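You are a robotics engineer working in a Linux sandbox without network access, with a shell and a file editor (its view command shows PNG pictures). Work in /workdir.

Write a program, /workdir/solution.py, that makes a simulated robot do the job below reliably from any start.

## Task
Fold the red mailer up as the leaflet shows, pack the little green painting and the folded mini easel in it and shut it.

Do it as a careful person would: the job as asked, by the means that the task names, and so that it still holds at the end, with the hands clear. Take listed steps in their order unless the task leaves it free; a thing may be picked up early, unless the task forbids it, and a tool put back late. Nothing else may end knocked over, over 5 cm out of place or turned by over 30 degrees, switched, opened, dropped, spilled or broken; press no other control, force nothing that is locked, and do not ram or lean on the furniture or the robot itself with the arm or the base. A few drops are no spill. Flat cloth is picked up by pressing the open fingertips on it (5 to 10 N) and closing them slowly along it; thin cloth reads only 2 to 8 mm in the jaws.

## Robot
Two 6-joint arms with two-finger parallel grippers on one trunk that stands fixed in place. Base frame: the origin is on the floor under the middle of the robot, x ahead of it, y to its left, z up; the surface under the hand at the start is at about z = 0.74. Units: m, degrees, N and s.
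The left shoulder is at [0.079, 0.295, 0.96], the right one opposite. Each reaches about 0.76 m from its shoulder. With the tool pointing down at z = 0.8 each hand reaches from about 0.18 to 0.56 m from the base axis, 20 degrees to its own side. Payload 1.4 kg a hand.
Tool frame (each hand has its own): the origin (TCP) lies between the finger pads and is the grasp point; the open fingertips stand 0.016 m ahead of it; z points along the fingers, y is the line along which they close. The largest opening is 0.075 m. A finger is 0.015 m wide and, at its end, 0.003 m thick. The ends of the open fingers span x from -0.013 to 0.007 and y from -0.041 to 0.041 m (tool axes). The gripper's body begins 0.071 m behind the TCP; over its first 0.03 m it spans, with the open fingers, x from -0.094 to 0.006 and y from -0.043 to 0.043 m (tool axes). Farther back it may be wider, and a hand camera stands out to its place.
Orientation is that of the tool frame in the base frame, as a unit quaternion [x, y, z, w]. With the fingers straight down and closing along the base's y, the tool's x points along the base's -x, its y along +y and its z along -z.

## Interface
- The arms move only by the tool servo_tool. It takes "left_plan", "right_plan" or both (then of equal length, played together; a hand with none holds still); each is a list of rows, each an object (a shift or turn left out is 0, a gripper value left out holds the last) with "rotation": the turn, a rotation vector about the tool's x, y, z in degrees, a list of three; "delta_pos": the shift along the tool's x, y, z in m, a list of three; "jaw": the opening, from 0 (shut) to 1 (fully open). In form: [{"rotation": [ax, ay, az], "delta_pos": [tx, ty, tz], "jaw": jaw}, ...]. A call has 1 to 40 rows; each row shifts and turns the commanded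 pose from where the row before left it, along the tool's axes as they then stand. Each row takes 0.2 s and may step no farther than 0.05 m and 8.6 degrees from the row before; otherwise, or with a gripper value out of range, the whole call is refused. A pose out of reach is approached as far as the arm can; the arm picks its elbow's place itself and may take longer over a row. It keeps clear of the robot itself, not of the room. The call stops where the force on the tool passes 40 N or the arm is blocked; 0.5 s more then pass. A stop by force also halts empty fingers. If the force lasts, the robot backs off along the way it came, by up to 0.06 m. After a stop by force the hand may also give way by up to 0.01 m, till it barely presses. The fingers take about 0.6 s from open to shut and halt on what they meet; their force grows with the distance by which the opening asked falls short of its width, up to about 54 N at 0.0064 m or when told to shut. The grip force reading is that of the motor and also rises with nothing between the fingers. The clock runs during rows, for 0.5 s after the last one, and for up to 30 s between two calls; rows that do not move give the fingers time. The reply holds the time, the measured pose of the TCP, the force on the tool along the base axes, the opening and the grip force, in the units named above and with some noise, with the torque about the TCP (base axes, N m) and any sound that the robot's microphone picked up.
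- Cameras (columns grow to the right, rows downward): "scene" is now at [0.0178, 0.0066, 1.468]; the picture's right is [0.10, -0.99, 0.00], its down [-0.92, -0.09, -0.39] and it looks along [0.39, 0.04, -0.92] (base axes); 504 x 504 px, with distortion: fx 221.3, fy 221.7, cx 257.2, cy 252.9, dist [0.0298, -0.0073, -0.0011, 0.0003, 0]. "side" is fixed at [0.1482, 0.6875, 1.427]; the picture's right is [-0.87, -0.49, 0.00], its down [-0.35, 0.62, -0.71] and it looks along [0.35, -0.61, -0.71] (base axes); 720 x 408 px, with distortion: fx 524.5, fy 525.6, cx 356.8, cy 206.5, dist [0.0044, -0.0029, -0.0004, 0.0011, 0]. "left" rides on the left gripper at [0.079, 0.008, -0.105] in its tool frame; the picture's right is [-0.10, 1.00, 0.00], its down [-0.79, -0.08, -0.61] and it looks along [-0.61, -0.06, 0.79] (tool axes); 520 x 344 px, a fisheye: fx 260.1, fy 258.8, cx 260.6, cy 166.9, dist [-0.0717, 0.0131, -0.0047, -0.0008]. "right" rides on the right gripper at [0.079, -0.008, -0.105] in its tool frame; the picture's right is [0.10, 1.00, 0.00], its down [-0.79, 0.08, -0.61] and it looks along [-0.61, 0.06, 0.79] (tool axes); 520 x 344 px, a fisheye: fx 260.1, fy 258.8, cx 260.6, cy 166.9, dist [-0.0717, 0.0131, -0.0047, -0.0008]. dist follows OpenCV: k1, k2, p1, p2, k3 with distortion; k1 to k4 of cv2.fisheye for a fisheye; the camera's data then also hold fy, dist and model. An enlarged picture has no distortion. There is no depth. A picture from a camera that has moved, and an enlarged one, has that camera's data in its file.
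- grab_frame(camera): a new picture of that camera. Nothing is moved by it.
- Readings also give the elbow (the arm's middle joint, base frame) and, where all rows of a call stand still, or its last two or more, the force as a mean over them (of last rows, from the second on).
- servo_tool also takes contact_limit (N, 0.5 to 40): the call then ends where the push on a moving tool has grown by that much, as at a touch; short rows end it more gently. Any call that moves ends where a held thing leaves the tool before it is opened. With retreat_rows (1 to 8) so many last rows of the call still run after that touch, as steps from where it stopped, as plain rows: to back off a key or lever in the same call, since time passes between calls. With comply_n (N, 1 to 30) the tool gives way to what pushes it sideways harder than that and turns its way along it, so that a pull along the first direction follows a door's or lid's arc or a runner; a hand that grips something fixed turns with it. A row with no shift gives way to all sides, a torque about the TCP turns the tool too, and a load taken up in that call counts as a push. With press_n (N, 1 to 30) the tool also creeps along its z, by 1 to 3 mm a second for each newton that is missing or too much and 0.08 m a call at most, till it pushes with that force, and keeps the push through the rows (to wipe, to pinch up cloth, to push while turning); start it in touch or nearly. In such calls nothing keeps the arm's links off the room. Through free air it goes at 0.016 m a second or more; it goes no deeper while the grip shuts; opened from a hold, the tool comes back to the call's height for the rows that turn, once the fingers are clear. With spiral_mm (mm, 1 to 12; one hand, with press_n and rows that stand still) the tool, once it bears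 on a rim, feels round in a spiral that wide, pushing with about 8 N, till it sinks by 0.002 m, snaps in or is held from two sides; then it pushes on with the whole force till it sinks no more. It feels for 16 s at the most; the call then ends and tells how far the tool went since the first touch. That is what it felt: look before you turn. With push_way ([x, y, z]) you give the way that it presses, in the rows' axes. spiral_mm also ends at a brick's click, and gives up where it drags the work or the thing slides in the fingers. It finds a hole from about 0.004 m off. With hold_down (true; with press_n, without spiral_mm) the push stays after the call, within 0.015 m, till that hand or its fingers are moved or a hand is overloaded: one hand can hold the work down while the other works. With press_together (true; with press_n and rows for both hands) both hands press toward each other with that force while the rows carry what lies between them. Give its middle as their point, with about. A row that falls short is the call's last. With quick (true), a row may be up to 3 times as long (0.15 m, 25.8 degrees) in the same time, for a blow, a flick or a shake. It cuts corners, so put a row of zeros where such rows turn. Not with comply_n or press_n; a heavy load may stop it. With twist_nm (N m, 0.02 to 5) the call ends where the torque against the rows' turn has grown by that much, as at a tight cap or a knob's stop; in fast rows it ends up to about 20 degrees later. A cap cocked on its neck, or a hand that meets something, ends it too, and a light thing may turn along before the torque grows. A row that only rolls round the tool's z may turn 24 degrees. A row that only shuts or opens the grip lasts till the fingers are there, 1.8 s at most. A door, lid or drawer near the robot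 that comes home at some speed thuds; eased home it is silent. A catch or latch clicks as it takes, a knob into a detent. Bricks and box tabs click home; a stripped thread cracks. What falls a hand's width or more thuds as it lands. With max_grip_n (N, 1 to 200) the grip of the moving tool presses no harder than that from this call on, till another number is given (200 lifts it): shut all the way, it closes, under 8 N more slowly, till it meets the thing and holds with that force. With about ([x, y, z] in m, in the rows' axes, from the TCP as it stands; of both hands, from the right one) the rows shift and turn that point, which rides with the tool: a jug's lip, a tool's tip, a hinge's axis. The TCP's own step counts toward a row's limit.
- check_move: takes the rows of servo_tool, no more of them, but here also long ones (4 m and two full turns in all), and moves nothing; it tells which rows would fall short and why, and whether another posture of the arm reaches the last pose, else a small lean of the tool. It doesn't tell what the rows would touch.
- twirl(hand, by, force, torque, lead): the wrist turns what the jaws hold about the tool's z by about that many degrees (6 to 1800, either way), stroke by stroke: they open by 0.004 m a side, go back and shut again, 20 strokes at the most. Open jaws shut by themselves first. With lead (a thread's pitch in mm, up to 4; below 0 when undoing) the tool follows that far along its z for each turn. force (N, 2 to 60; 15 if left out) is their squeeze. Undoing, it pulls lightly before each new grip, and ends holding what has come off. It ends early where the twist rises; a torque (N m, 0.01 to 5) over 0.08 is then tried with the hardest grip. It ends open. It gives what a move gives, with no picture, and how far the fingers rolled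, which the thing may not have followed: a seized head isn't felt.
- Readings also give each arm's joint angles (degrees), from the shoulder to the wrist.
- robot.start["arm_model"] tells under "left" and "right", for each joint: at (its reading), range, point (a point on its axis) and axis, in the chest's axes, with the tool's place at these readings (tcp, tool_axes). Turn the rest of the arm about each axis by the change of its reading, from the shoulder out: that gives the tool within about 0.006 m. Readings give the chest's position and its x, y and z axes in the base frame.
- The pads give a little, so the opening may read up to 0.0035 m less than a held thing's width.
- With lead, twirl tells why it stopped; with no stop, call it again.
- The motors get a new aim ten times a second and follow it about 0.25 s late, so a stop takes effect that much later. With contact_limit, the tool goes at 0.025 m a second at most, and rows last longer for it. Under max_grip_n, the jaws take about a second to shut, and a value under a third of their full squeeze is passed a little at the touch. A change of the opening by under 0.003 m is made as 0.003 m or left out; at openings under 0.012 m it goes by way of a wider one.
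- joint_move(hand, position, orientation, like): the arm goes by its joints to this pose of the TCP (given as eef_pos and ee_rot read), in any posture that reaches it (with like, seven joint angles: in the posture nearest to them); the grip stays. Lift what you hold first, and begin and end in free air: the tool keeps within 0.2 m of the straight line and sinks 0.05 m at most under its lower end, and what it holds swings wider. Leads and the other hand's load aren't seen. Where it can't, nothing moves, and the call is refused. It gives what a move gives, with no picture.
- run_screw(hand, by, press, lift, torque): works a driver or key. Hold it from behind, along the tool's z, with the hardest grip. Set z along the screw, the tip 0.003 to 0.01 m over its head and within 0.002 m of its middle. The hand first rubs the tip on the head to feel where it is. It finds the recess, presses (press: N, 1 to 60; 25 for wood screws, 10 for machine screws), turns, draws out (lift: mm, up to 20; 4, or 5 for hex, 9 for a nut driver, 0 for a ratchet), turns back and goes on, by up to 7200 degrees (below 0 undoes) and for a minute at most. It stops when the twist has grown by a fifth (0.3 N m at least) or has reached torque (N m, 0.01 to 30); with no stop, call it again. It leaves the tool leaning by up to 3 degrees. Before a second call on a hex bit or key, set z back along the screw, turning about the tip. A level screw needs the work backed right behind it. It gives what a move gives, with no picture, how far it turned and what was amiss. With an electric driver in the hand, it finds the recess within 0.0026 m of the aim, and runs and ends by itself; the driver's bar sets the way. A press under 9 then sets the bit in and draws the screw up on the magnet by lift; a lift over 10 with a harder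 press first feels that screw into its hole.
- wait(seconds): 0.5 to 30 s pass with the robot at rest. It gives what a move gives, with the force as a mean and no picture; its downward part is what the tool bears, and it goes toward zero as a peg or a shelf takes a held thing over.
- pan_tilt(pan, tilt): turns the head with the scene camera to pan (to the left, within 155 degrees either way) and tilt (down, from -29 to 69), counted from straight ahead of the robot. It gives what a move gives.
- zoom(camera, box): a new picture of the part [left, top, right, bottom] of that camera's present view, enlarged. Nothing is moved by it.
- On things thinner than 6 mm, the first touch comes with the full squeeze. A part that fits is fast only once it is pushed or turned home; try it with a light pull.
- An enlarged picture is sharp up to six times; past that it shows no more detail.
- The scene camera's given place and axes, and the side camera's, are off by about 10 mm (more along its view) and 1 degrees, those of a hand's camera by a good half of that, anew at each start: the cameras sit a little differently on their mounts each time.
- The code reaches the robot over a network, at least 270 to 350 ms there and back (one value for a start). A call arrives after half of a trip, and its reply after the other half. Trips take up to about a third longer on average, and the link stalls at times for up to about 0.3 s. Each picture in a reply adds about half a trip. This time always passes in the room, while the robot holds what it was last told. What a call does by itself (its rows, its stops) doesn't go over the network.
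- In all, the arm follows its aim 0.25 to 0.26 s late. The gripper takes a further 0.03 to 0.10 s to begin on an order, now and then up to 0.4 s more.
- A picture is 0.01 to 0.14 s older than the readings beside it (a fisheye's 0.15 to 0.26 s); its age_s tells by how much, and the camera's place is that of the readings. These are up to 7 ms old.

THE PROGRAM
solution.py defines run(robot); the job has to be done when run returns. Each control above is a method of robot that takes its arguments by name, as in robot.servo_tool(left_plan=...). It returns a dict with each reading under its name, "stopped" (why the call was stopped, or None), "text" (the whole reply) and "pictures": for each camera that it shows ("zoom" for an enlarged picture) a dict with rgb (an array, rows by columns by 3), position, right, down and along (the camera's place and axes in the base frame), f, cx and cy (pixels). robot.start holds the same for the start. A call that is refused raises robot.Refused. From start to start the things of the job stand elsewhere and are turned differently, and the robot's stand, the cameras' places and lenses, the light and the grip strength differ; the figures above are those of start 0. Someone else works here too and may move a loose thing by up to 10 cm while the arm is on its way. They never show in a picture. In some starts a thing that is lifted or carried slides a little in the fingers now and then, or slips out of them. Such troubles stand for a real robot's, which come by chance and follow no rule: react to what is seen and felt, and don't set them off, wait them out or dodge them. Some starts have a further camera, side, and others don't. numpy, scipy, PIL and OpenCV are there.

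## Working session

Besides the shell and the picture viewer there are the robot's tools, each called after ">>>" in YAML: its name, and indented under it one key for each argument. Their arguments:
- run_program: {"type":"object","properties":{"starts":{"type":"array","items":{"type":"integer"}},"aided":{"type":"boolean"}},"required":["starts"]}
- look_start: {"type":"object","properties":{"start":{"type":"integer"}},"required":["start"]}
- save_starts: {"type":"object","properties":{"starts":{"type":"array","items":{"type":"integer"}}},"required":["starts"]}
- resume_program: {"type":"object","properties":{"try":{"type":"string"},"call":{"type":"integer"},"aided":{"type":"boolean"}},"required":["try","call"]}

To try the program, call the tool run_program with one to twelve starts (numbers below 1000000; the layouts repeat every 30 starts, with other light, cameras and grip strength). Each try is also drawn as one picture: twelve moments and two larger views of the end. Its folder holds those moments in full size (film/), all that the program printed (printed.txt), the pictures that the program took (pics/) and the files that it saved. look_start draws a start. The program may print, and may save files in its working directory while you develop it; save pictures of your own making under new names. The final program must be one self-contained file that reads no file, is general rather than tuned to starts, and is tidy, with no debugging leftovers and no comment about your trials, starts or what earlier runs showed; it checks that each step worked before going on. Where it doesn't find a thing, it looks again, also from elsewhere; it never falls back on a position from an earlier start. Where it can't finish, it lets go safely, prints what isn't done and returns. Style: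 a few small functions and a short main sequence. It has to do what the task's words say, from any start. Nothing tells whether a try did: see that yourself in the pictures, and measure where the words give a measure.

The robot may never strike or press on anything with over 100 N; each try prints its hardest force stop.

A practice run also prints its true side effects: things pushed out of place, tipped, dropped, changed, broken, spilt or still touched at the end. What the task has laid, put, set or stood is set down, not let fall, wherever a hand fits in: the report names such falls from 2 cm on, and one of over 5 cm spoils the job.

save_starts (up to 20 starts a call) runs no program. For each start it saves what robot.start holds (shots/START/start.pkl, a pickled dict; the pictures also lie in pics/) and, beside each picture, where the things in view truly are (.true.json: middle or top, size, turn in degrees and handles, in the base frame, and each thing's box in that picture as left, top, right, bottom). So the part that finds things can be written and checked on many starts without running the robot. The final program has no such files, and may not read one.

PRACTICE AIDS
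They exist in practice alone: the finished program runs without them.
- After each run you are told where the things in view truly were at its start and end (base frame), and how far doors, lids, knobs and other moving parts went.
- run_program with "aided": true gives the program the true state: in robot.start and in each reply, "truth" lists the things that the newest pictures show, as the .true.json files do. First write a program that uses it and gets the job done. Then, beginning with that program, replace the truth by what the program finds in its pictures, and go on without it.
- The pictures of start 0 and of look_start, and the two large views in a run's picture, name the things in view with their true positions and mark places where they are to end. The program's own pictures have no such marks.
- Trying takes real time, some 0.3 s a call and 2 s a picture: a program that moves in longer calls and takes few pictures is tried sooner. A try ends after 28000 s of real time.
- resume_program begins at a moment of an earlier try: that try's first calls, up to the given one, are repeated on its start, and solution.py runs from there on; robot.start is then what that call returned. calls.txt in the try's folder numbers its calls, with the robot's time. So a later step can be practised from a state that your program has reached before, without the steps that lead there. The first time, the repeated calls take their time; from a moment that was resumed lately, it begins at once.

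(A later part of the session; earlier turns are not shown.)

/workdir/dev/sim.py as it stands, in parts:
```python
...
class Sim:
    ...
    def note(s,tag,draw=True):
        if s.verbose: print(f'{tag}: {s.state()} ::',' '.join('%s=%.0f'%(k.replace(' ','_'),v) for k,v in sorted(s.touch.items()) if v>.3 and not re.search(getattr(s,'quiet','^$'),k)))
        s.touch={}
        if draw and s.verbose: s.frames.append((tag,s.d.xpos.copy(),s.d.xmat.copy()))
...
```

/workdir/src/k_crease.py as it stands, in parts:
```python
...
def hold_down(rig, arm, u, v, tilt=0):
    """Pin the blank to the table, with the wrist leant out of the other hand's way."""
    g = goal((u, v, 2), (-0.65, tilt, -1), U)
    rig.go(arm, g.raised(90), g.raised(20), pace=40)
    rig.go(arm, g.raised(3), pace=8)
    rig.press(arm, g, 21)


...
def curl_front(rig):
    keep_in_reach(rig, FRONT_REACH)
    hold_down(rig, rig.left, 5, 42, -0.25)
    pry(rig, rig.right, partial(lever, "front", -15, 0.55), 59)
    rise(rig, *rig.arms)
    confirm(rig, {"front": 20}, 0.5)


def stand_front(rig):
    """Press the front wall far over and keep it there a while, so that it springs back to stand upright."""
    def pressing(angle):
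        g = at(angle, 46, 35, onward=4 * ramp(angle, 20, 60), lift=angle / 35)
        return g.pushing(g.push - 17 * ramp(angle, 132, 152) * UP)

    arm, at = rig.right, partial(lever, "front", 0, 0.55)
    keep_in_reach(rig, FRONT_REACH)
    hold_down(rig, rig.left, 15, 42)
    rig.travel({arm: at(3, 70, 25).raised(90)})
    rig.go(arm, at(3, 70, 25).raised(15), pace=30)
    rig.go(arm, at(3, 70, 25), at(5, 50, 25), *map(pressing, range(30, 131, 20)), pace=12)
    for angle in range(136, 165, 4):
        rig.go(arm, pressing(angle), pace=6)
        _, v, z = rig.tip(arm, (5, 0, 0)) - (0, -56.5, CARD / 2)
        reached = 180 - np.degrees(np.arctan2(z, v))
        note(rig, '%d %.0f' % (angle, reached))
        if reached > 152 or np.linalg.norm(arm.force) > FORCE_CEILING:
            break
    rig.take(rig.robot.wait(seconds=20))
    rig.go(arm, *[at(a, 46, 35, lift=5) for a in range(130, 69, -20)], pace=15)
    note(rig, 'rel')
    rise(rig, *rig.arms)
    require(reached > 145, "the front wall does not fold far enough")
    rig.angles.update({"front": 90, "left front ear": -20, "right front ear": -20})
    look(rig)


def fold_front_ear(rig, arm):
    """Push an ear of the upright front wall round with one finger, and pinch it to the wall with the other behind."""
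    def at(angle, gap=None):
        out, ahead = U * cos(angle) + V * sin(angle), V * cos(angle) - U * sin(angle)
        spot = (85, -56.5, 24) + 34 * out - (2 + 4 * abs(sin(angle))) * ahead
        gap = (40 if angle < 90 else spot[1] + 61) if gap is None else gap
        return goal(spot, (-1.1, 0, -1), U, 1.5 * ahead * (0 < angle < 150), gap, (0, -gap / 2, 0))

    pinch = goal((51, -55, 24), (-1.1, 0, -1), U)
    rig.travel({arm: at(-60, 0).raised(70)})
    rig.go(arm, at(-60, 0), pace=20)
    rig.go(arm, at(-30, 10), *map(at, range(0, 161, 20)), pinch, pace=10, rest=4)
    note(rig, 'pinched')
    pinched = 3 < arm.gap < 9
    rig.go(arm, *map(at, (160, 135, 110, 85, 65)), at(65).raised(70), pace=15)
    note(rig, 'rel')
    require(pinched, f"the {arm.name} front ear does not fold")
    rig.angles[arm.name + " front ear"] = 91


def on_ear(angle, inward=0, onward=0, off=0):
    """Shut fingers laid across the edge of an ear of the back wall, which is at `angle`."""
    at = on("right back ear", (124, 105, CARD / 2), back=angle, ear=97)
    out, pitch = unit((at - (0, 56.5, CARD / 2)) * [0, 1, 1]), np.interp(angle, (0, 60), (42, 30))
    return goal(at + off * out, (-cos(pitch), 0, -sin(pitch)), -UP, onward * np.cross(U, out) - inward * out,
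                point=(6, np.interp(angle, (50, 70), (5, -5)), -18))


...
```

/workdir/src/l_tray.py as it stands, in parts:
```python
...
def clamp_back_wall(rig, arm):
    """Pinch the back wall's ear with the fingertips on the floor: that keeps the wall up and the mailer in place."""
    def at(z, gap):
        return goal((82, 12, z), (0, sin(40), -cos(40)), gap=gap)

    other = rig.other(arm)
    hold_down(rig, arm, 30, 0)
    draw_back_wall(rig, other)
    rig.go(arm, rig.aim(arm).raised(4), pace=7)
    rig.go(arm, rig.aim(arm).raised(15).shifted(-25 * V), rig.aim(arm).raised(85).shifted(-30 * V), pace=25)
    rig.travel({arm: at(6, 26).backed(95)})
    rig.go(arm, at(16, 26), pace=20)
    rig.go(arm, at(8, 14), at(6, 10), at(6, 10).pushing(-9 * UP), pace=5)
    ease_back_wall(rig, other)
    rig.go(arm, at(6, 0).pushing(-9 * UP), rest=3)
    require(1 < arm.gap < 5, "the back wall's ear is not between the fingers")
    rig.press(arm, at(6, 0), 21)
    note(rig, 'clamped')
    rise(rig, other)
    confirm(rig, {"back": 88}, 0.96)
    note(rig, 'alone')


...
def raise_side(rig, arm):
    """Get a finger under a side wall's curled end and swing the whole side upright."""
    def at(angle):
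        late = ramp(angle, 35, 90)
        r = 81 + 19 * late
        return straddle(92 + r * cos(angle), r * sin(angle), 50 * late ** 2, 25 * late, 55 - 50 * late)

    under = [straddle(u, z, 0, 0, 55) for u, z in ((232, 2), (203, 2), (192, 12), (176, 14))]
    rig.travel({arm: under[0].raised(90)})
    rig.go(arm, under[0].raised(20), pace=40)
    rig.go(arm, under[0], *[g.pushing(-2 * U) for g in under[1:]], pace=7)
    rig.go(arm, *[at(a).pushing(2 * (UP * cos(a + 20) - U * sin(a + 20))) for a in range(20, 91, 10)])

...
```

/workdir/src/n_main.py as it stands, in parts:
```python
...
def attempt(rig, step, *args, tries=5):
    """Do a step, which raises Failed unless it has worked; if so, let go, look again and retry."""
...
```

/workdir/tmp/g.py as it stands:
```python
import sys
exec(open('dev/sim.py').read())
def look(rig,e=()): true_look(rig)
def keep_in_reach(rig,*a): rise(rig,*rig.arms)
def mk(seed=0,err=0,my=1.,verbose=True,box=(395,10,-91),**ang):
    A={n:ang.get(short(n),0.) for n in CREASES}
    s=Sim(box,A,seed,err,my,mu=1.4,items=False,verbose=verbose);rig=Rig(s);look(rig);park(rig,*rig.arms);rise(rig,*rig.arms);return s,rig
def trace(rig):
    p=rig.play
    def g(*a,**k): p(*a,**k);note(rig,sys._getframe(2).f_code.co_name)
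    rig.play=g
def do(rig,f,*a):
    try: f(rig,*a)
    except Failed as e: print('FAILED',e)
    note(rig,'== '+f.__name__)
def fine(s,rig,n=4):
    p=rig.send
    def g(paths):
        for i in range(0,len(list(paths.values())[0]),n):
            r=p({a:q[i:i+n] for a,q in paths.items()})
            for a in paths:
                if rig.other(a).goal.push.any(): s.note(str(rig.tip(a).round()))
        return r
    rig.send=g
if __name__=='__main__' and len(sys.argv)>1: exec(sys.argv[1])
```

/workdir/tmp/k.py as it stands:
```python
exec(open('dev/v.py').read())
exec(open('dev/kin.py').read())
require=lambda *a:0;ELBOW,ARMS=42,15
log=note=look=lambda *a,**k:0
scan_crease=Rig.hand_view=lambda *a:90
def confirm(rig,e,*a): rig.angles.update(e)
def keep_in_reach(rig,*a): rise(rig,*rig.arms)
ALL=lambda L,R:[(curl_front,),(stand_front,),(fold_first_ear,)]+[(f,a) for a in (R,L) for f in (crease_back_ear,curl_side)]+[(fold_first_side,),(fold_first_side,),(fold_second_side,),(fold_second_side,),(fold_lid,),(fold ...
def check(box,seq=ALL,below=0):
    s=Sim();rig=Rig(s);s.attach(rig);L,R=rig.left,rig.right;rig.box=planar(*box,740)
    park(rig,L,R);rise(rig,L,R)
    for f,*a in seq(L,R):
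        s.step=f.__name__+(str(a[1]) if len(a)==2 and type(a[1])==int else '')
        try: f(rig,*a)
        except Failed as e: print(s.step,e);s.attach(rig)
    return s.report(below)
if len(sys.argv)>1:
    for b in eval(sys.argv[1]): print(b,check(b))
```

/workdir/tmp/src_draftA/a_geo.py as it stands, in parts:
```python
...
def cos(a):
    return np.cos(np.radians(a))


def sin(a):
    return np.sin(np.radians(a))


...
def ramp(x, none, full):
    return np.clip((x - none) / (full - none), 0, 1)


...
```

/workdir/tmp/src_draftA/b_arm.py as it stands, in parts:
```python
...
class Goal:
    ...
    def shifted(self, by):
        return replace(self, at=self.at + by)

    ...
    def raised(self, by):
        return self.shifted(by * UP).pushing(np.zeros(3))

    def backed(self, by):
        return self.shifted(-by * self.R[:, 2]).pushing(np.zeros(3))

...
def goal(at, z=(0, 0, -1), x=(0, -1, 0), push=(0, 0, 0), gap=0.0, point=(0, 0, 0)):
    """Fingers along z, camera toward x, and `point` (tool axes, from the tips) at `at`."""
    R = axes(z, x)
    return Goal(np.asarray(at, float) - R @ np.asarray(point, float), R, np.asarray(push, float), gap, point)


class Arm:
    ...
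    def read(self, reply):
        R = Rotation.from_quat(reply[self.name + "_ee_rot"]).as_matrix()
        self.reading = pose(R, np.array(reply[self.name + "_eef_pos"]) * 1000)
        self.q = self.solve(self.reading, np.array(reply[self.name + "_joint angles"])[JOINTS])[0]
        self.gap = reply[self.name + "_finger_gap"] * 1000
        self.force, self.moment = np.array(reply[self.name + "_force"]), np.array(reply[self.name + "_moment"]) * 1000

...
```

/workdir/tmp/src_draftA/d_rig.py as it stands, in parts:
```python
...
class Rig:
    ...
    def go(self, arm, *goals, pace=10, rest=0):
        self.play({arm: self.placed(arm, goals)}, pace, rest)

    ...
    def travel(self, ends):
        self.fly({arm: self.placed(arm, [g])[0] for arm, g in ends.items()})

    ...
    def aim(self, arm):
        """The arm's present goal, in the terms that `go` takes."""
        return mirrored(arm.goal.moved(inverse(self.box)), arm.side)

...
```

```bash
cd /workdir && sed -i 's/at(3, 70, 25)/at(7, 68, 33)/g; s/at(5, 50, 25)/at(10, 52, 35)/; s/partial(lever, "front", -15, 0.55), 59/partial(lever, "front", -17, 0.55, lift=1), 59/' src/k_crease.py && python3 tmp/k.py "[(380,10,-91)]"; python3 tmp/g.py "
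FORCE_CEILING=99
s,rig=mk(my=.7,front=18,rbe=92,lbe=92,ri=15,li=15,back=30);L,R=rig.left,rig.right;s.quiet='base'
for f,*a in [(stand_front,),(fold_first_ear,),(fold_first_side,),(fold_second_side,)]: do(rig,f,*a)
" | cut -c1-220 | grep -v '^pre'
```

```text
(380, 10, -91) curl_front.arms=-2(15,-72,37)
136 136: box 406 11 -0 y-91 t0 front=129 back=27 rbe=92 ri=15 lbe=92 li=15 :: R.b0|front=30
140 140: box 406 11 -0 y-91 t0 front=133 back=27 rbe=92 ri=15 lbe=92 li=15 :: R.a0|front=0 R.b0|front=9
144 143: box 406 11 -0 y-91 t0 front=136 back=27 rfe=-3 rbe=92 ri=15 lfe=-3 lbe=92 li=15 :: R.a0|front=6 R.b0|front=9
148 145: box 406 11 -0 y-91 t0 front=139 back=27 rfe=-5 rbe=92 ri=15 lfe=-5 lbe=92 li=15 :: R.a0|front=10 R.b0|front=13
152 147: box 406 11 -0 y-91 t0 front=141 back=27 rfe=-7 rbe=92 ri=15 lfe=-7 lbe=92 li=15 :: R.a0|front=15 R.b0|front=17
156 149: box 407 11 -0 y-91 t0 front=143 back=27 rfe=-8 rbe=92 ri=15 lfe=-8 lbe=92 li=15 :: R.a0|front=22 R.b0|front=22
160 150: box 407 11 -0 y-91 t0 front=144 back=27 rfe=-9 rbe=92 ri=15 lfe=-8 lbe=92 li=15 :: R.a0|front=31 R.b0|front=26
164 151: box 407 11 -0 y-91 t0 front=145 back=27 rfe=-10 rbe=92 ri=15 lfe=-9 lbe=92 li=15 :: R.a0|front=42 R.b0|front=29
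rel: box 417 9 -0 y-90 t0 front=83 back=27 rbe=92 ri=15 lbe=92 li=15 :: R.a0|front=39 R.b0|front=29
== stand_front: box 412 8 -0 y-89 t0 front=83 back=27 rbe=92 ri=15 lbe=92 li=15 :: 
pinched: box 421 26 -0 y-89 t0 front=94 back=27 rfe=11 rbe=92 ri=15 lbe=92 li=15 :: R.b0|front=1 R.b0|right_front_ear=56 R.b1|right_front_ear=53 R.b2|right_front_ear=47
rel: box 424 17 -0 y-86 t0 front=83 back=27 rfe=4 rbe=92 ri=15 lbe=92 li=15 :: R.b0|front=4 R.b0|right_front_ear=16 R.b1|right_front_ear=9 R.b2|right_front_ear=24
FAILED the right front ear does not fold
== fold_first_ear: box 424 17 -0 y-86 t0 front=83 back=27 rfe=4 rbe=92 ri=15 lbe=92 li=15 :: 
drawn: box 419 11 -0 y-85 t0 front=83 back=90 rfe=4 rbe=96 ri=15 lbe=92 li=15 :: L.link4|flap=4 R.a0|right_back_ear=13 R.b0|right_back_ear=13
ease 92: box 422 13 -0 y-87 t0 front=83 back=92 rfe=4 rbe=91 ri=15 lbe=95 li=15 :: L.a0|left_back_ear=8 L.link4|flap=4 R.b0|right_back_ear=13
ease 89: box 422 13 -0 y-87 t0 front=83 back=91 rfe=4 rbe=99 ri=15 lbe=95 li=15 :: L.a0|left_back_ear=2 R.b0|right_back_ear=12
ease 87: box 422 12 -0 y-87 t0 front=83 back=89 rfe=4 rbe=100 ri=15 lbe=95 li=15 :: R.b0|right_back_ear=7
ease 86: box 422 12 -0 y-87 t0 front=83 back=89 rfe=4 rbe=100 ri=15 lbe=95 li=15 :: R.b0|right_back_ear=7
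clamped: box 425 12 -0 y-88 t0 front=83 back=88 rfe=4 rbe=99 ri=15 lbe=94 li=15 :: L.a0|left_back_ear=63 L.b0|left_back_ear=62 R.b0|right_back_ear=12
alone: box 421 10 1 y-91 t1 front=83 back=89 rfe=4 rbe=92 ri=15 lbe=94 li=15 :: L.a0|left_back_ear=89 L.b0|left_back_ear=88 R.b0|right_back_ear=5
raised: box 422 10 1 y-91 t1 front=83 back=89 rfe=4 rbe=92 rt=31 ri=15 lbe=94 li=15 :: L.a0|left_back_ear=106 L.b0|left_back_ear=92 R.a0|right_inner=54 R.a1|right_inner=56 R.b0|right_back_ear=4 R.b0|right_inner=3
rolled: box 421 10 2 y-92 t1 front=83 back=89 rfe=4 rbe=88 rt=31 ri=15 lbe=94 li=15 :: L.a0|left_back_ear=85 L.b0|left_back_ear=83 R.a0|right_back_ear=65 R.b0|right_back_ear=65
FAILED the right inner wall does not come down
== fold_first_side: box 421 10 2 y-92 t1 front=83 back=89 rfe=4 rbe=88 rt=31 ri=15 lbe=94 li=15 :: 
FAILED the right side wall is not between the fingers
== fold_second_side: box 422 10 1 y-92 t1 front=83 back=88 rfe=4 rbe=92 rt=31 ri=15 lbe=95 li=15 :: L.a0|left_back_ear=82 L.b0|left_back_ear=80 R.a0|right_back_ear=39 R.b0|right_back_ear=37
```

```bash
cd /workdir && python3 - <<'E'
s=open('/workdir/src/k_crease.py').read()
s=s.replace('at(10, 52, 35)','at(8, 48, 35)')
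a=s.index('    def at(angle, gap=None)');b=s.index("    rig.travel({arm: at(-60")
s=s[:a]+'''    def at(angle, gap=None):
        out, ahead, early = U * cos(angle) + V * sin(angle), V * cos(angle) - U * sin(angle), ramp(angle, 110, 50)
        spot = (85, -56.5, 26 - 10 * early) + (34 + 6 * early) * out - (2 + 4 * abs(sin(angle))) * ahead
        gap = (40 if angle < 90 else spot[1] + 61) if gap is None else gap
        return goal(spot, (-1, 0.45 * early, -1), U, 1.5 * ahead * (0 < angle < 150), gap, (0, -gap / 2, 0))

    pinch = goal((51, -55, 26), (-1, 0, -1), U)
'''+s[b:]
open('/workdir/src/k_crease.py','w').write(s)
s=open('/workdir/src/l_tray.py').read()
s=s.replace('hold_down(rig, arm, 30, 0)','hold_down(rig, arm, 30, -5, 0.15)').replace("rig.go(arm, rig.aim(arm).raised(15).shifted(-25 * V), rig.aim(arm).raised(85).shifted(-30 * V), pace=25)","rig.go(arm, rig.aim(arm).raised(85).shifted(-25 * V), pace=25)")
open('/workdir/src/l_tray.py','w').write(s)
E
python3 tmp/k.py "[(380,10,-91),(420,10,-91)]"; sed -i 's/mu=1.4/mu=ang.get("mu",1.)/' tmp/g.py; python3 tmp/g.py "
FORCE_CEILING=99
s,rig=mk(my=.7,front=92,rfe=-20,lfe=-20,rbe=92,lbe=92,ri=15,li=15,back=30);L,R=rig.left,rig.right;s.quiet='base'
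for f,*a in [(fold_first_ear,),(fold_first_side,),(fold_second_side,)]: do(rig,f,*a)
" | cut -c1-250 | grep -v '^pre'
```

```text
(380, 10, -91) curl_front.arms=-2(15,-72,37)
(420, 10, -91) curl_front.arms=-2(15,-71,37)
pinched: box 404 26 -0 y-91 t0 front=91 back=27 rfe=10 rbe=92 ri=15 lfe=-19 lbe=92 li=15 :: R.a0|table=177 R.b0|front=8 R.b0|right_front_ear=38 R.b0|right_outer=72 R.b1|front=24 R.b1|right_front_ear=59
rel: box 407 19 -0 y-87 t0 front=92 back=27 rfe=10 rbe=92 ri=15 lfe=-19 lbe=92 li=15 :: R.b0|front=2 R.b0|right_front_ear=15 R.b1|front=22 R.b1|right_front_ear=11
FAILED the right front ear does not fold
== fold_first_ear: box 407 19 -0 y-87 t0 front=92 back=27 rfe=10 rbe=92 ri=15 lfe=-19 lbe=92 li=15 :: 
drawn: box 403 14 -0 y-87 t0 front=92 back=31 rfe=10 rbe=92 ri=15 lfe=-19 lbe=92 li=15 :: R.a0|right_back_ear=13 R.b0|right_back_ear=10
FAILED the mailer's back panel is not folded
== fold_first_side: box 403 14 -0 y-87 t0 front=92 back=31 rfe=10 rbe=92 ri=15 lfe=-19 lbe=92 li=15 :: 
FAILED the right side wall is not between the fingers
== fold_second_side: box 402 13 -0 y-86 t0 front=92 back=31 rfe=10 rbe=92 ri=15 lfe=-19 lbe=92 li=15 :: 
```

```bash
cd /workdir && python3 tmp/g.py "
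s,rig=mk(my=.7,front=92,rfe=-20,lfe=-20);L,R=rig.left,rig.right;s.quiet='base';fine(s,rig,3)
do(rig,fold_first_ear)
s.film(slice(10,22),eye=(-350,-450,350),at=(-60,-80,40),cols=4,f=1000)
" | cut -c1-220 | sed -n 10,26p
```

```text
[100. -93.  16.]: box 395 10 -0 y-91 t0 front=92 rfe=-19 lfe=-19 :: 
[121. -81.  11.]: box 395 10 -0 y-91 t0 front=92 rfe=-13 lfe=-19 :: 
[122. -76.  12.]: box 395 10 -0 y-91 t0 front=95 rfe=3 lfe=-19 :: R.a0|table=102 R.b0|right_front_ear=1
[123. -74.   9.]: box 395 10 -0 y-91 t0 front=95 rfe=6 lfe=-19 :: R.a0|table=176 R.b0|right_front_ear=2
[101. -51.  12.]: box 396 11 -0 y-91 t0 front=91 rfe=64 lfe=-19 :: R.a0|table=163 R.b0|right_front_ear=6 R.b0|right_outer=38 R.b1|right_front_ear=3
[ 80. -46.  23.]: box 396 11 -0 y-91 t0 front=92 rfe=110 lfe=-19 :: R.b0|right_front_ear=4
[ 63. -49.  25.]: box 396 11 -0 y-91 t0 front=91 rfe=142 lfe=-19 :: R.b0|right_front_ear=2
[ 55. -55.  24.]: box 396 11 -0 y-91 t0 front=91 rfe=176 lfe=-19 :: R.a0|front=60 R.b0|right_front_ear=57
[ 55. -55.  24.]: box 396 11 -0 y-91 t0 front=91 rfe=176 lfe=-19 :: R.a0|front=55 R.b0|right_front_ear=56
[ 55. -55.  24.]: box 396 11 -0 y-91 t0 front=91 rfe=176 lfe=-19 :: R.a0|front=55 R.b0|right_front_ear=56
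pinched: box 396 11 -0 y-91 t0 front=91 rfe=176 lfe=-19 :: 
[ 70. -45.  27.]: box 396 11 -0 y-91 t0 front=88 rfe=124 lfe=-19 :: R.a0|front=52 R.b0|right_front_ear=53
[ 91. -40.  20.]: box 396 11 -0 y-91 t0 front=92 rfe=103 lfe=-19 :: R.b0|right_front_ear=0
[104. -40.  29.]: box 396 11 -0 y-91 t0 front=92 rfe=103 lfe=-19 :: 
[106. -43.  68.]: box 396 11 -0 y-91 t0 front=92 rfe=103 lfe=-19 :: 
[106. -43.  82.]: box 396 11 -0 y-91 t0 front=92 rfe=103 lfe=-19 :: 
rel: box 396 11 -0 y-91 t0 front=92 rfe=103 lfe=-19 :: 
```

View /workdir/tmp/a.png

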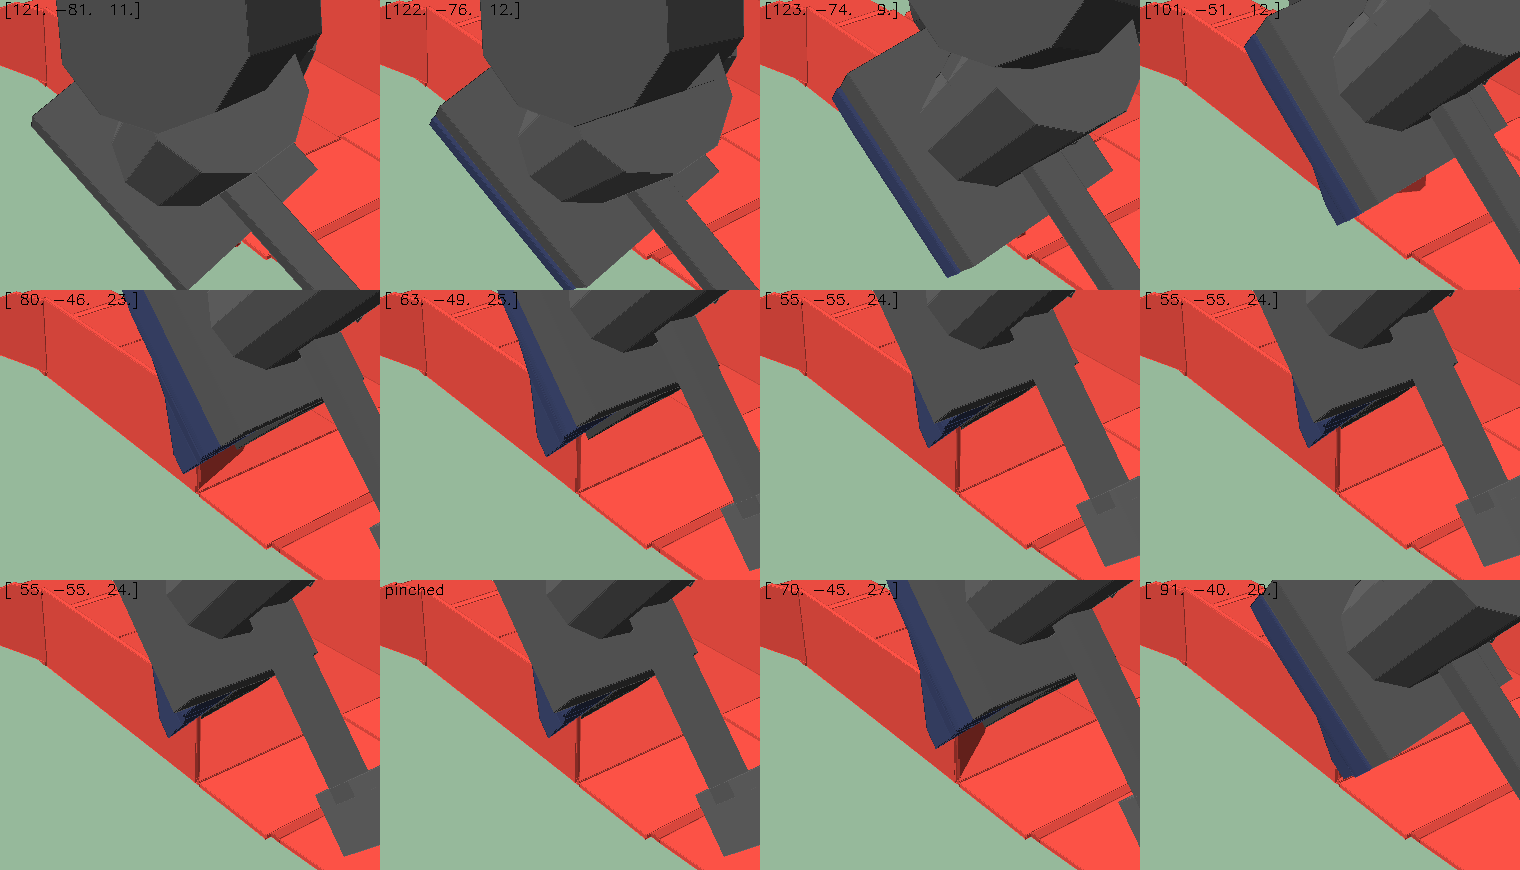

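```bash
cd /workdir && python3 - <<'E'
s=open('/workdir/src/k_crease.py').read()
a=s.index('    def at(angle, gap=None)');b=s.index("    note(rig, 'pinched')")
s=s[:a]+'''    def at(angle):
        out, ahead, early = U * cos(angle) + V * sin(angle), V * cos(angle) - U * sin(angle), ramp(angle, 75, 45)
        spot = (85, -56.5, 25 - 8 * early) + (35 + 5 * early) * out - (2 + 4 * abs(sin(angle))) * ahead
        gap = (spot[1] + 63) * (1 - early)
        return goal(spot, (-1, 0.45 * early, -1), U, 1.5 * ahead * (0 < angle < 150), gap, (0, -gap / 2, 0))

    rig.travel({arm: at(-60).raised(70)})
    rig.go(arm, at(-60), pace=20)
    rig.go(arm, *map(at, range(-45, 166, 15)), goal((51, -55, 25), (-1, 0, -1), U), pace=12, rest=4)
'''+s[b:]
s=s.replace('(160, 135, 110, 85, 65)), at(65).raised(70), pace=15','(165, 135, 105, 75)), at(75).backed(25), at(75).backed(25).raised(60), pace=15')
open('/workdir/src/k_crease.py','w').write(s)
E
python3 tmp/k.py "[(380,10,-91),(420,10,-91)]"; python3 tmp/g.py "
FORCE_CEILING=99
s,rig=mk(mu=1.15,my=.7,front=92,rfe=-20,lfe=-20,rbe=92,lbe=92,ri=15,li=15,back=40);L,R=rig.left,rig.right;s.quiet='base'
for f,*a in [(fold_first_ear,),(fold_first_side,),(fold_second_side,)]: do(rig,f,*a)
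" | cut -c1-250 | grep -v '^pre'
```

```text
(380, 10, -91) curl_front.arms=-2(15,-72,37)
(420, 10, -91) curl_front.arms=-2(15,-71,37)
pinched: box 395 10 -0 y-91 t0 front=90 back=37 rfe=176 rbe=92 ri=15 lfe=-19 lbe=92 li=15 :: R.a0|front=62 R.b0|right_front_ear=63
rel: box 395 10 -0 y-91 t0 front=92 back=37 rfe=103 rbe=92 ri=15 lfe=-19 lbe=92 li=15 :: R.a0|front=55 R.b0|right_front_ear=51
== fold_first_ear: box 395 10 -0 y-91 t0 front=92 back=37 rfe=103 rbe=92 ri=15 lfe=-19 lbe=92 li=15 :: 
drawn: box 396 9 -0 y-91 t0 front=92 back=92 rfe=103 rbe=93 ri=15 lfe=-19 lbe=92 li=15 :: R.a0|right_back_ear=10 R.b0|right_back_ear=15 R.plate|right_wing=7
ease 92: box 396 9 -0 y-91 t0 front=92 back=91 rfe=103 rbe=91 ri=15 lfe=-19 lbe=92 li=15 :: R.b0|right_back_ear=15 R.plate|right_wing=6
ease 90: box 397 9 -0 y-91 t0 front=92 back=90 rfe=103 rbe=89 ri=15 lfe=-19 lbe=92 li=15 :: R.b0|right_back_ear=9 R.plate|right_wing=3
ease 88: box 397 9 -0 y-91 t0 front=92 back=90 rfe=103 rbe=88 ri=15 lfe=-19 lbe=92 li=15 :: R.b0|right_back_ear=7 R.plate|right_wing=1
ease 86: box 397 9 -0 y-91 t0 front=92 back=90 rfe=103 rbe=87 ri=15 lfe=-19 lbe=92 li=15 :: R.b0|right_back_ear=5 R.plate|right_wing=0
ease 85: box 396 9 -0 y-91 t0 front=92 back=89 rfe=103 rbe=87 ri=15 lfe=-19 lbe=92 li=15 :: R.b0|right_back_ear=4
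clamped: box 397 7 -0 y-92 t0 front=92 back=89 rfe=103 rbe=89 ri=15 lfe=-19 lbe=91 li=15 :: L.a0|left_back_ear=54 L.a1|left_back_ear=39 L.b0|left_back_ear=62 L.b1|left_back_ear=30 R.b0|right_back_ear=7 R.plate|right_wing=3
alone: box 397 7 -0 y-91 t0 front=92 back=89 rfe=103 rbe=92 ri=15 lfe=-19 lbe=91 li=15 :: L.a0|left_back_ear=42 L.a1|left_back_ear=28 L.b0|left_back_ear=56 L.b1|left_back_ear=18 R.b0|right_back_ear=3 R.plate|right_wing=4
raised: box 396 7 -0 y-91 t0 front=92 back=89 rfe=103 rbe=92 ro=81 rt=4 ri=21 lfe=-19 lbe=91 li=15 :: L.a0|left_back_ear=43 L.a1|left_back_ear=36 L.b0|left_back_ear=60 L.b1|left_back_ear=29 R.a0|right_front_ear=2 R.a0|right_inner=94 R.a1|right_inner=
   >> click
rolled: box 396 6 1 y-92 t0 front=92 back=89 rfe=90 rbe=89 ro=89 rt=100 ri=81 lfe=-19 lbe=91 li=15 :: L.a0|left_back_ear=46 L.a1|left_back_ear=31 L.b0|left_back_ear=57 L.b1|left_back_ear=23 R.a0|right_inner=26 R.a1|right_inner=28 R.a2|right_inner=21 
stroke: box 396 6 -0 y-92 t0 front=92 back=89 rfe=91 rbe=91 ro=90 rt=100 ri=80 lfe=-19 lbe=91 li=15 :: L.a0|left_back_ear=46 L.a1|left_back_ear=35 L.b0|left_back_ear=54 L.b1|left_back_ear=31 R.a0|right_inner=23 R.a1|right_inner=28 R.a2|right_inner=28
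== fold_first_side: box 396 5 -0 y-92 t0 front=92 back=89 rfe=90 rbe=90 ro=89 rt=96 ri=83 lfe=-19 lbe=91 li=15 :: L.a0|left_back_ear=45 L.a1|left_back_ear=29 L.b0|left_back_ear=45 L.b1|left_back_ear=32 R.a0|right_inner=18 R.a1|right_inner=19 R.a2|rig
pinched: box 377 -98 -0 y-90 t0 front=91 back=85 rfe=90 rbe=91 ro=91 rt=90 ri=91 lfe=176 lbe=92 li=15 :: L.a0|left_back_ear=41 L.a0|left_front_ear=69 L.a1|left_back_ear=26 L.b0|front=67 L.b0|left_back_ear=39 L.b1|front=16 L.b1|left_back_ear=28 R.a0|r
rel: box 377 -94 -0 y-90 t0 front=92 back=85 rfe=91 rbe=89 ro=90 rt=90 ri=90 lfe=103 lbe=92 li=15 :: L.a0|left_front_ear=54 L.b0|front=57 R.a0|right_inner=52 R.a1|right_inner=47 R.b0|right_outer=52 R.b1|right_outer=51
raised: box 379 -97 -0 y-90 t0 front=92 back=85 rfe=91 rbe=91 ro=90 rt=91 ri=90 lfe=103 lbe=92 lo=76 lt=6 li=25 :: L.a0|left_back_ear=2 L.b0|left_front_ear=2 L.b0|left_inner=96 L.b1|left_inner=96 R.a0|right_inner=59 R.a1|right_inner=51 R.b0|right_out
   >> click
rolled: box 378 -92 1 y-90 t1 front=92 back=85 rfe=91 rbe=90 ro=90 rt=92 ri=88 lfe=89 lbe=89 lo=89 lt=88 li=93 :: L.a0|left_outer=24 L.a1|left_outer=19 L.a2|left_outer=31 L.b0|left_inner=19 L.b1|left_inner=30 L.b2|left_inner=22 R.a0|right_inner=48 R.
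stroke: box 377 -91 -0 y-89 t0 front=92 back=85 rfe=90 rbe=89 ro=89 rt=93 ri=88 lfe=90 lbe=90 lo=89 lt=92 li=88 :: L.a0|left_outer=21 L.a1|left_outer=27 L.a2|left_outer=33 L.b0|left_inner=23 L.b1|left_inner=30 L.b2|left_inner=31 R.a0|right_inner=43 R
== fold_second_side: box 385 3 -0 y-94 t0 front=92 back=85 rfe=91 rbe=90 ro=90 rt=90 ri=90 lfe=90 lbe=90 lo=89 lt=89 li=90 :: L.a0|left_outer=24 L.a0|left_top=22 L.a1|left_outer=24 L.a2|left_outer=29 L.b0|left_inner=19 L.b0|left_top=7 L.b1|left_inner
```

```bash
cd /workdir && sed -i 's/(-cos(pitch), 0, -sin(pitch)), -UP, onward/(-cos(pitch), 0.2 * ramp(angle, 40, 80), -sin(pitch)), -UP, onward/' src/k_crease.py && cat > tmp/t.py <<'E'
pack_goods=shut_mailer=lambda rig:0
attempt.__kwdefaults__['tries']=2
E
./mk2 dev/h2.py tmp/t.py; python3 tmp/k.py "[(380,10,-91),(420,10,-91)]"
```

```text
(380, 10, -91) curl_front.arms=-2(15,-72,37)
(420, 10, -91) curl_front.arms=-2(15,-71,37)
```

>>> run_program:
  starts: [83,74,79,65]
  aided: true

```text
start 83: the program ran to its end; ended at 593 s after 270 calls; force stops 1, the hardest at 40 N; side effects: none; picture: runs/109_start83/film.png
truly, at the start (base frame, m): red mailer middle [0.477, 0.085, 0.741], turned 20.0 degrees; little green painting middle [0.408, -0.145, 0.748], turned -145.0 degrees; red mailer inside top [0.476, 0.089, 0.743], turned 20.0 degrees; folded mini easel middle [0.538, -0.124, 0.749], turned -174.0 degrees; red mailer left back ear middle [0.345, 0.128, 0.741], turned to 0.0 degrees (shut 90.0, open 0.0); red mailer left lid wing middle [0.327, 0.214, 0.741], turned to 0.0 degrees (shut 90.0, open 0.0); red mailer left wall top middle [0.335, 0.035, 0.741], turned to 0.0 degrees (shut 90.0, open 0.0); red mailer left inner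 wall middle [0.304, 0.024, 0.741], turned to 0.0 degrees (shut 90.0, open 0.0); red mailer left outer wall middle [0.366, 0.046, 0.741], turned to -0.0 degrees (shut 90.0, open 0.0); red mailer back wall middle [0.448, 0.166, 0.741], turned to -0.0 degrees (shut 90.0, open 0.0); red mailer lid middle [0.42, 0.246, 0.741], turned to -0.0 degrees (shut 90.0, open 0.0); red mailer tuck flap middle [0.393, 0.322, 0.741], turned to -0.0 degrees (shut 90.0, open 0.0); red mailer left front ear middle [0.402, -0.031, 0.741], turned to -0.0 degrees (shut 90.0, open 0.0); red mailer front wall middle [0.506, 0.004, 0.741], turned to 0.0 degrees (shut 90.0, open 0.0); red mailer right lid wing middle [0.513, 0.28, 0.741], turned to 0.0 degrees (shut 90.0, open 0.0); red mailer right back ear middle [0.552, 0.202, 0.741], turned to 0.0 degrees (shut 90.0, open 0.0)
truly, at the end (base frame, m): red mailer middle [0.389, 0.01, 0.742], turned -88.0 degrees; little green painting middle [0.394, -0.478, 0.748], turned -117.0 degrees; red mailer inside top [0.393, 0.01, 0.743], turned -88.0 degrees; folded mini easel middle [0.396, -0.383, 0.749], turned 75.0 degrees; catch beaker middle [0.335, 0.465, 0.775], turned -90.0 degrees; thumb nut middle [0.431, 0.465, 0.757], turned -90.0 degrees; thumb nut middle [0.483, 0.465, 0.757], turned -90.0 degrees; spacer tube middle [0.529, 0.465, 0.787], turned -90.0 degrees; peg board middle [0.505, 0.465, 0.753], turned -90.0 degrees; drain hopper middle [0.335, 0.69, 0.765], turned -90.0 degrees; red mailer left inner wall middle [0.382, 0.193, 0.742], turned to 0.1 degrees (shut 90.0, open 0.0); red mailer right inner wall middle [0.396, -0.173, 0.742], turned to 0.1 degrees (shut 90.0, open 0.0); red mailer left wall top middle [0.383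, 0.161, 0.742], turned to -0.1 degrees (shut 90.0, open 0.0); spacer tube middle [0.579, 0.465, 0.787], turned -90.0 degrees; red mailer left front ear middle [0.302, 0.117, 0.752], turned to 0.2 degrees (shut 90.0, open 0.0); red mailer right front ear middle [0.311, -0.103, 0.752], turned to 0.2 degrees (shut 90.0, open 0.0)
truly, parts that move: red mailer left back ear turns from 90 (shut) to 0 (open) degrees: 0 at the start, 0 to 0.4 on the way, 0.4 at the end; red mailer left lid wing turns from 90 (shut) to 0 (open) degrees: 0 at the start, -0.1 to 0.4 on the way, 0.1 at the end; red mailer left wall top turns from 90 (shut) to 0 (open) degrees: 0 at the start, -0.5 to 0 on the way, -0.1 at the end; red mailer left inner wall turns from 90 (shut) to 0 (open) degrees: 0 at the start, 0 to 0.6 on the way, 0.1 at the end; red mailer left outer wall turns from 90 (shut) to 0 (open) degrees: -0 at the start, -0 to 0.5 on the way, 0.2 at the end; red mailer back wall turns from 90 (shut) to 0 (open) degrees: -0 at the start, -0.1 to 0.1 on the way, 0 at the end; red mailer lid turns from 90 (shut) to 0 (open) degrees: -0 at the start, -0.1 to -0 on the way, 0 at the end; red mailer tuck flap turns from 90 (shut) to 0 (open) degrees: -0 at the start, -0 to 0.5 on the way, 0.5 at the end
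Trying again: the mailer's front panel is not folded.
Trying again: a hand cannot get where it should.
Not done: folding the mailer, packing the painting and the easel, shutting the lid, because a hand cannot get where it should.

start 74: the program ran to its end; ended at 450 s after 204 calls; force stops 3, the hardest at 59 N; side effects: none; picture: runs/109_start74/film.png
truly, at the start (base frame, m): red mailer middle [0.397, 0.016, 0.741], turned -98.0 degrees; little green painting middle [0.405, -0.271, 0.748], turned 179.0 degrees; red mailer inside top [0.401, 0.016, 0.743], turned -98.0 degrees; folded mini easel middle [0.51, -0.235, 0.749], turned -61.0 degrees; red mailer front wall middle [0.312, 0.029, 0.741], turned to 0.0 degrees (shut 90.0, open 0.0); red mailer left front ear middle [0.329, 0.137, 0.741], turned to -0.0 degrees (shut 90.0, open 0.0); red mailer right inner wall middle [0.37, -0.165, 0.741], turned to 0.0 degrees (shut 90.0, open 0.0); red mailer left outer wall middle [0.414, 0.133, 0.741], turned to -0.0 degrees (shut 90.0, open 0.0); red mailer right wall top middle [0.375, -0.133, 0.741], turned to 0.0 degrees (shut 90.0, open 0.0); red mailer left wall top middle [0.419, 0.166, 0.741], turned to 0.0 degrees (shut 90.0, open 0.0); red mailer right outer wall middle [0.38, -0.1, 0.741], turned to -0.0 degrees (shut 90.0, open 0.0); red mailer left inner wall middle [0.423, 0.198, 0.741], turned to 0.0 degrees (shut 90.0, open 0.0); red mailer right front ear middle [0.297, -0.08, 0.741], turned to -0.0 degrees (shut 90.0, open 0.0); red mailer back wall middle [0.482, 0.004, 0.741], turned to -0.0 degrees (shut 90.0, open 0.0); red mailer left back ear middle [0.496, 0.113, 0.741], turned to 0.0 degrees (shut 90.0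, open 0.0); red mailer right back ear middle [0.465, -0.104, 0.741], turned to 0.0 degrees (shut 90.0, open 0.0)
truly, at the end (base frame, m): red mailer middle [0.414, 0.018, 0.741], turned -90.0 degrees; little green painting middle [0.42, -0.47, 0.748], turned 63.0 degrees; red mailer inside top [0.418, 0.018, 0.743], turned -90.0 degrees; folded mini easel middle [0.42, -0.388, 0.749], turned -104.0 degrees; catch beaker middle [0.335, 0.315, 0.775], turned -90.0 degrees; drain hopper middle [0.335, 0.54, 0.765], turned -90.0 degrees; thumb nut middle [0.431, 0.315, 0.757], turned -90.0 degrees; thumb nut middle [0.483, 0.315, 0.757], turned -90.0 degrees; spacer tube middle [0.529, 0.315, 0.787], turned -90.0 degrees; peg board middle [0.505, 0.315, 0.753], turned -90.0 degrees; red mailer left inner wall middle [0.413, 0.201, 0.742], turned to -0.0 degrees (shut 90.0, open 0.0); red mailer right inner wall middle [0.415, -0.165, 0.742], turned to -0.0 degrees (shut 90.0, open 0.0); red mailer left front ear middle [0.331, 0.128, 0.754], turned to -0.0 degrees (shut 90.0, open 0.0); red mailer left wall top middle [0.413, 0.169, 0.742], turned to -0.0 degrees (shut 90.0, open 0.0); spacer tube middle [0.579, 0.315, 0.787], turned -90.0 degrees; red mailer right wall top middle [0.415, -0.133, 0.742], turned to -0.0 degrees (shut 90.0, open 0.0)
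truly, parts that move: red mailer front wall turns from 90 (shut) to 0 (open) degrees: 0 at the start, 0 to 52.6 on the way, 25.5 at the end; red mailer left front ear turns from 90 (shut) to 0 (open) degrees: -0 at the start, -0 to -0 on the way, -0 at the end; red mailer right inner wall turns from 90 (shut) to 0 (open) degrees: 0 at the start, 0 to 0 on the way, -0 at the end; red mailer left outer wall turns from 90 (shut) to 0 (open) degrees: -0 at the start, -0 to 0.6 on the way, 0 at the end; red mailer right wall top turns from 90 (shut) to 0 (open) degrees: 0 at the start, 0 to 0 on the way, -0 at the end; red mailer left wall top turns from 90 (shut) to 0 (open) degrees: 0 at the start, 0 to 0 on the way, -0 at the end; red mailer right outer wall turns from 90 (shut) to 0 (open) degrees: -0 at the start, -0 to 0.2 on the way, 0.1 at the end; red mailer left inner wall turns from 90 (shut) to 0 (open) degrees: 0 at the start, 0 to 0 on the way, -0 at the end
Trying again: the mailer's front panel is not folded.
Trying again: stopped in row 5 (right hand): the force on the tool passed its limit at 59 N (the readings are from after the stop); the commanded pose is now the measured one.
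Not done: folding the mailer, packing the painting and the easel, shutting the lid, because stopped in row 5 (right hand): the force on the tool passed its limit at 40 N (the readings are from after the stop); the commanded pose is now the measured one.

start 79: the program ran to its end; ended at 966 s after 427 calls; force stops 1, the hardest at 40 N; side effects: none; picture: runs/109_start79/film.png
truly, at the start (base frame, m): red mailer middle [0.424, 0.086, 0.741], turned -69.0 degrees; little green painting middle [0.396, -0.156, 0.748], turned 66.0 degrees; red mailer inside top [0.428, 0.088, 0.743], turned -69.0 degrees; folded mini easel middle [0.658, -0.112, 0.749], turned -142.0 degrees; red mailer front wall middle [0.344, 0.056, 0.741], turned to 0.0 degrees (shut 90.0, open 0.0); red mailer left front ear middle [0.306, 0.159, 0.741], turned to -0.0 degrees (shut 90.0, open 0.0); red mailer right front ear middle [0.383, -0.046, 0.741], turned to -0.0 degrees (shut 90.0, open 0.0); red mailer left outer wall middle [0.383, 0.197, 0.741], turned to -0.0 degrees (shut 90.0, open 0.0); red mailer left wall top middle [0.371, 0.227, 0.741], turned to 0.0 degrees (shut 90.0, open 0.0); red mailer left inner wall middle [0.36, 0.258, 0.741], turned to 0.0 degrees (shut 90.0, open 0.0); red mailer right wall top middle [0.477, -0.055, 0.741], turned to 0.0 degrees (shut 90.0, open 0.0); red mailer right inner wall middle [0.488, -0.085, 0.741], turned to 0.0 degrees (shut 90.0, open 0.0); red mailer right outer wall middle [0.466, -0.024, 0.741], turned to -0.0 degrees (shut 90.0, open 0.0); red mailer back wall middle [0.505, 0.116, 0.741], turned to -0.0 degrees (shut 90.0, open 0.0); red mailer left back ear middle [0.465, 0.219, 0.741], turned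 to 0.0 degrees (shut 90.0, open 0.0); red mailer right back ear middle [0.542, 0.013, 0.741], turned to 0.0 degrees (shut 90.0, open 0.0)
truly, at the end (base frame, m): red mailer middle [0.393, 0.013, 0.741], turned -90.0 degrees; little green painting middle [0.411, -0.476, 0.748], turned 63.0 degrees; red mailer inside top [0.397, 0.013, 0.743], turned -90.0 degrees; folded mini easel middle [0.437, -0.401, 0.749], turned -126.0 degrees; catch beaker middle [0.385, 0.415, 0.775], turned -90.0 degrees; thumb nut middle [0.481, 0.415, 0.757], turned -90.0 degrees; drain hopper middle [0.385, 0.64, 0.765], turned -90.0 degrees; thumb nut middle [0.533, 0.415, 0.757], turned -90.0 degrees; spacer tube middle [0.579, 0.415, 0.787], turned -90.0 degrees; peg board middle [0.555, 0.415, 0.753], turned -90.0 degrees; red mailer left lid wing middle [0.451, 0.111, 0.856], turned to 0.1 degrees (shut 90.0, open 0.0); red mailer left wall top middle [0.393, 0.098, 0.801], turned to 85.2 degrees (shut 90.0, open 0.0); red mailer left front ear middle [0.361, 0.098, 0.77], turned to 89.5 degrees (shut 90.0, open 0.0); red mailer right lid wing middle [0.45, -0.086, 0.856], turned to -0.8 degrees (shut 90.0, open 0.0); red mailer left outer wall middle [0.393, 0.101, 0.771], turned to 89.5 degrees (shut 90.0, open 0.0); red mailer right wall top middle [0.392, -0.072, 0.801], turned to 90.1 degrees (shut 90.0, open 0.0)
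truly, parts that move: red mailer front wall turns from 90 (shut) to 0 (open) degrees: 0 at the start, 0 to 158.6 on the way, 89.5 at the end; red mailer left front ear turns from 90 (shut) to 0 (open) degrees: -0 at the start, -70.7 to 172 on the way, 89.5 at the end; red mailer right front ear turns from 90 (shut) to 0 (open) degrees: -0 at the start, -70.7 to 172 on the way, 89.6 at the end; red mailer left outer wall turns from 90 (shut) to 0 (open) degrees: -0 at the start, -0 to 90.5 on the way, 89.5 at the end; red mailer left wall top turns from 90 (shut) to 0 (open) degrees: 0 at the start, -0.4 to 98.1 on the way, 85.2 at the end; red mailer left inner wall turns from 90 (shut) to 0 (open) degrees: 0 at the start, 0 to 101.9 on the way, 94.1 at the end; red mailer right wall top turns from 90 (shut) to 0 (open) degrees: 0 at the start, -0.1 to 98.8 on the way, 90.1 at the end; red mailer right inner wall turns from 90 (shut) to 0 (open) degrees: 0 at the start, 0 to 110.7 on the way, 89.2 at the end
Trying again: the mailer's front panel is not folded.
Trying again: the left front ear does not fold.

start 65: the program ran to its end; ended at 541 s after 242 calls; force stops 3, the hardest at 49 N; side effects: none; picture: runs/109_start65/film.png
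truly, at the start (base frame, m): red mailer middle [0.384, 0.215, 0.741], turned -75.0 degrees; little green painting middle [0.294, -0.011, 0.748], turned -44.0 degrees; red mailer inside top [0.388, 0.216, 0.743], turned -75.0 degrees; folded mini easel middle [0.467, -0.094, 0.749], turned -11.0 degrees; red mailer left front ear middle [0.274, 0.299, 0.741], turned to -0.0 degrees (shut 90.0, open 0.0); red mailer front wall middle [0.302, 0.192, 0.741], turned to 0.0 degrees (shut 90.0, open 0.0); red mailer left outer wall middle [0.353, 0.329, 0.741], turned to -0.0 degrees (shut 90.0, open 0.0); red mailer left wall top middle [0.344, 0.361, 0.741], turned to 0.0 degrees (shut 90.0, open 0.0); poured clock face middle [0.565, -0.585, 0.788], turned -90.0 degrees; red mailer left inner wall middle [0.336, 0.392, 0.741], turned to 0.0 degrees (shut 90.0, open 0.0); round rest middle [0.565, -0.585, 0.762], turned -90.0 degrees; red mailer left back ear middle [0.437, 0.344, 0.741], turned to 0.0 degrees (shut 90.0, open 0.0); catch beaker middle [0.285, 0.465, 0.775], turned -90.0 degrees; red mailer back wall middle [0.468, 0.238, 0.741], turned to -0.0 degrees (shut 90.0, open 0.0); red mailer right front ear middle [0.332, 0.087, 0.741], turned to -0.0 degrees (shut 90.0, open 0.0); red mailer right outer wall middle [0.416, 0.101, 0.741], turned to -0.0 degrees (shut 90.0, open 0.0)
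truly, at the end (base frame, m): red mailer middle [0.433, 0.008, 0.742], turned -87.0 degrees; little green painting middle [0.41, -0.477, 0.748], turned -118.0 degrees; red mailer inside top [0.437, 0.008, 0.743], turned -87.0 degrees; folded mini easel middle [0.409, -0.393, 0.749], turned -105.0 degrees; catch beaker middle [0.285, 0.465, 0.775], turned -90.0 degrees; thumb nut middle [0.381, 0.465, 0.757], turned -90.0 degrees; thumb nut middle [0.433, 0.465, 0.757], turned -90.0 degrees; spacer tube middle [0.479, 0.465, 0.787], turned -90.0 degrees; peg board middle [0.455, 0.465, 0.753], turned -90.0 degrees; spacer tube middle [0.529, 0.465, 0.787], turned -90.0 degrees; drain hopper middle [0.285, 0.69, 0.765], turned -90.0 degrees; red mailer left inner wall middle [0.424, 0.191, 0.742], turned to 0.1 degrees (shut 90.0, open 0.0); red mailer right inner wall middle [0.442, -0.175, 0.742], turned to 0.1 degrees (shut 90.0, open 0.0); red mailer left wall top middle [0.426, 0.159, 0.742], turned to -0.1 degrees (shut 90.0, open 0.0); red mailer left front ear middle [0.346, 0.114, 0.753], turned to 0.0 degrees (shut 90.0, open 0.0); poured clock face middle [0.565, -0.585, 0.788], turned -90.0 degrees
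truly, parts that move: red mailer left front ear turns from 90 (shut) to 0 (open) degrees: -0 at the start, -0 to 0.1 on the way, 0 at the end; red mailer front wall turns from 90 (shut) to 0 (open) degrees: 0 at the start, 0 to 50.6 on the way, 24.4 at the end; red mailer left outer wall turns from 90 (shut) to 0 (open) degrees: -0 at the start, -0 to 0.7 on the way, 0.2 at the end; red mailer left wall top turns from 90 (shut) to 0 (open) degrees: 0 at the start, -0.2 to 0 on the way, -0.1 at the end; red mailer left inner wall turns from 90 (shut) to 0 (open) degrees: 0 at the start, -0.1 to 0.2 on the way, 0.1 at the end; red mailer left back ear turns from 90 (shut) to 0 (open) degrees: 0 at the start, 0 to 0.1 on the way, 0.1 at the end; red mailer back wall turns from 90 (shut) to 0 (open) degrees: -0 at the start, -0 to 0.3 on the way, 0 at the end; red mailer right front ear turns from 90 (shut) to 0 (open) degrees: -0 at the start, -0 to -0 on the way, -0 at the end
Trying again: the easel is not in the hand.
Trying again: the mailer's front panel is not folded.
Trying again: stopped in row 4 (right hand): the force on the tool passed its limit at 40 N (the readings are from after the stop); the commanded pose is now the measured one.
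Not done: folding the mailer, packing the painting and the easel, shutting the lid, because stopped in row 5 (right hand): the force on the tool passed its limit at 49 N (the readings are from after the stop); the commanded pose is now the measured one.
```

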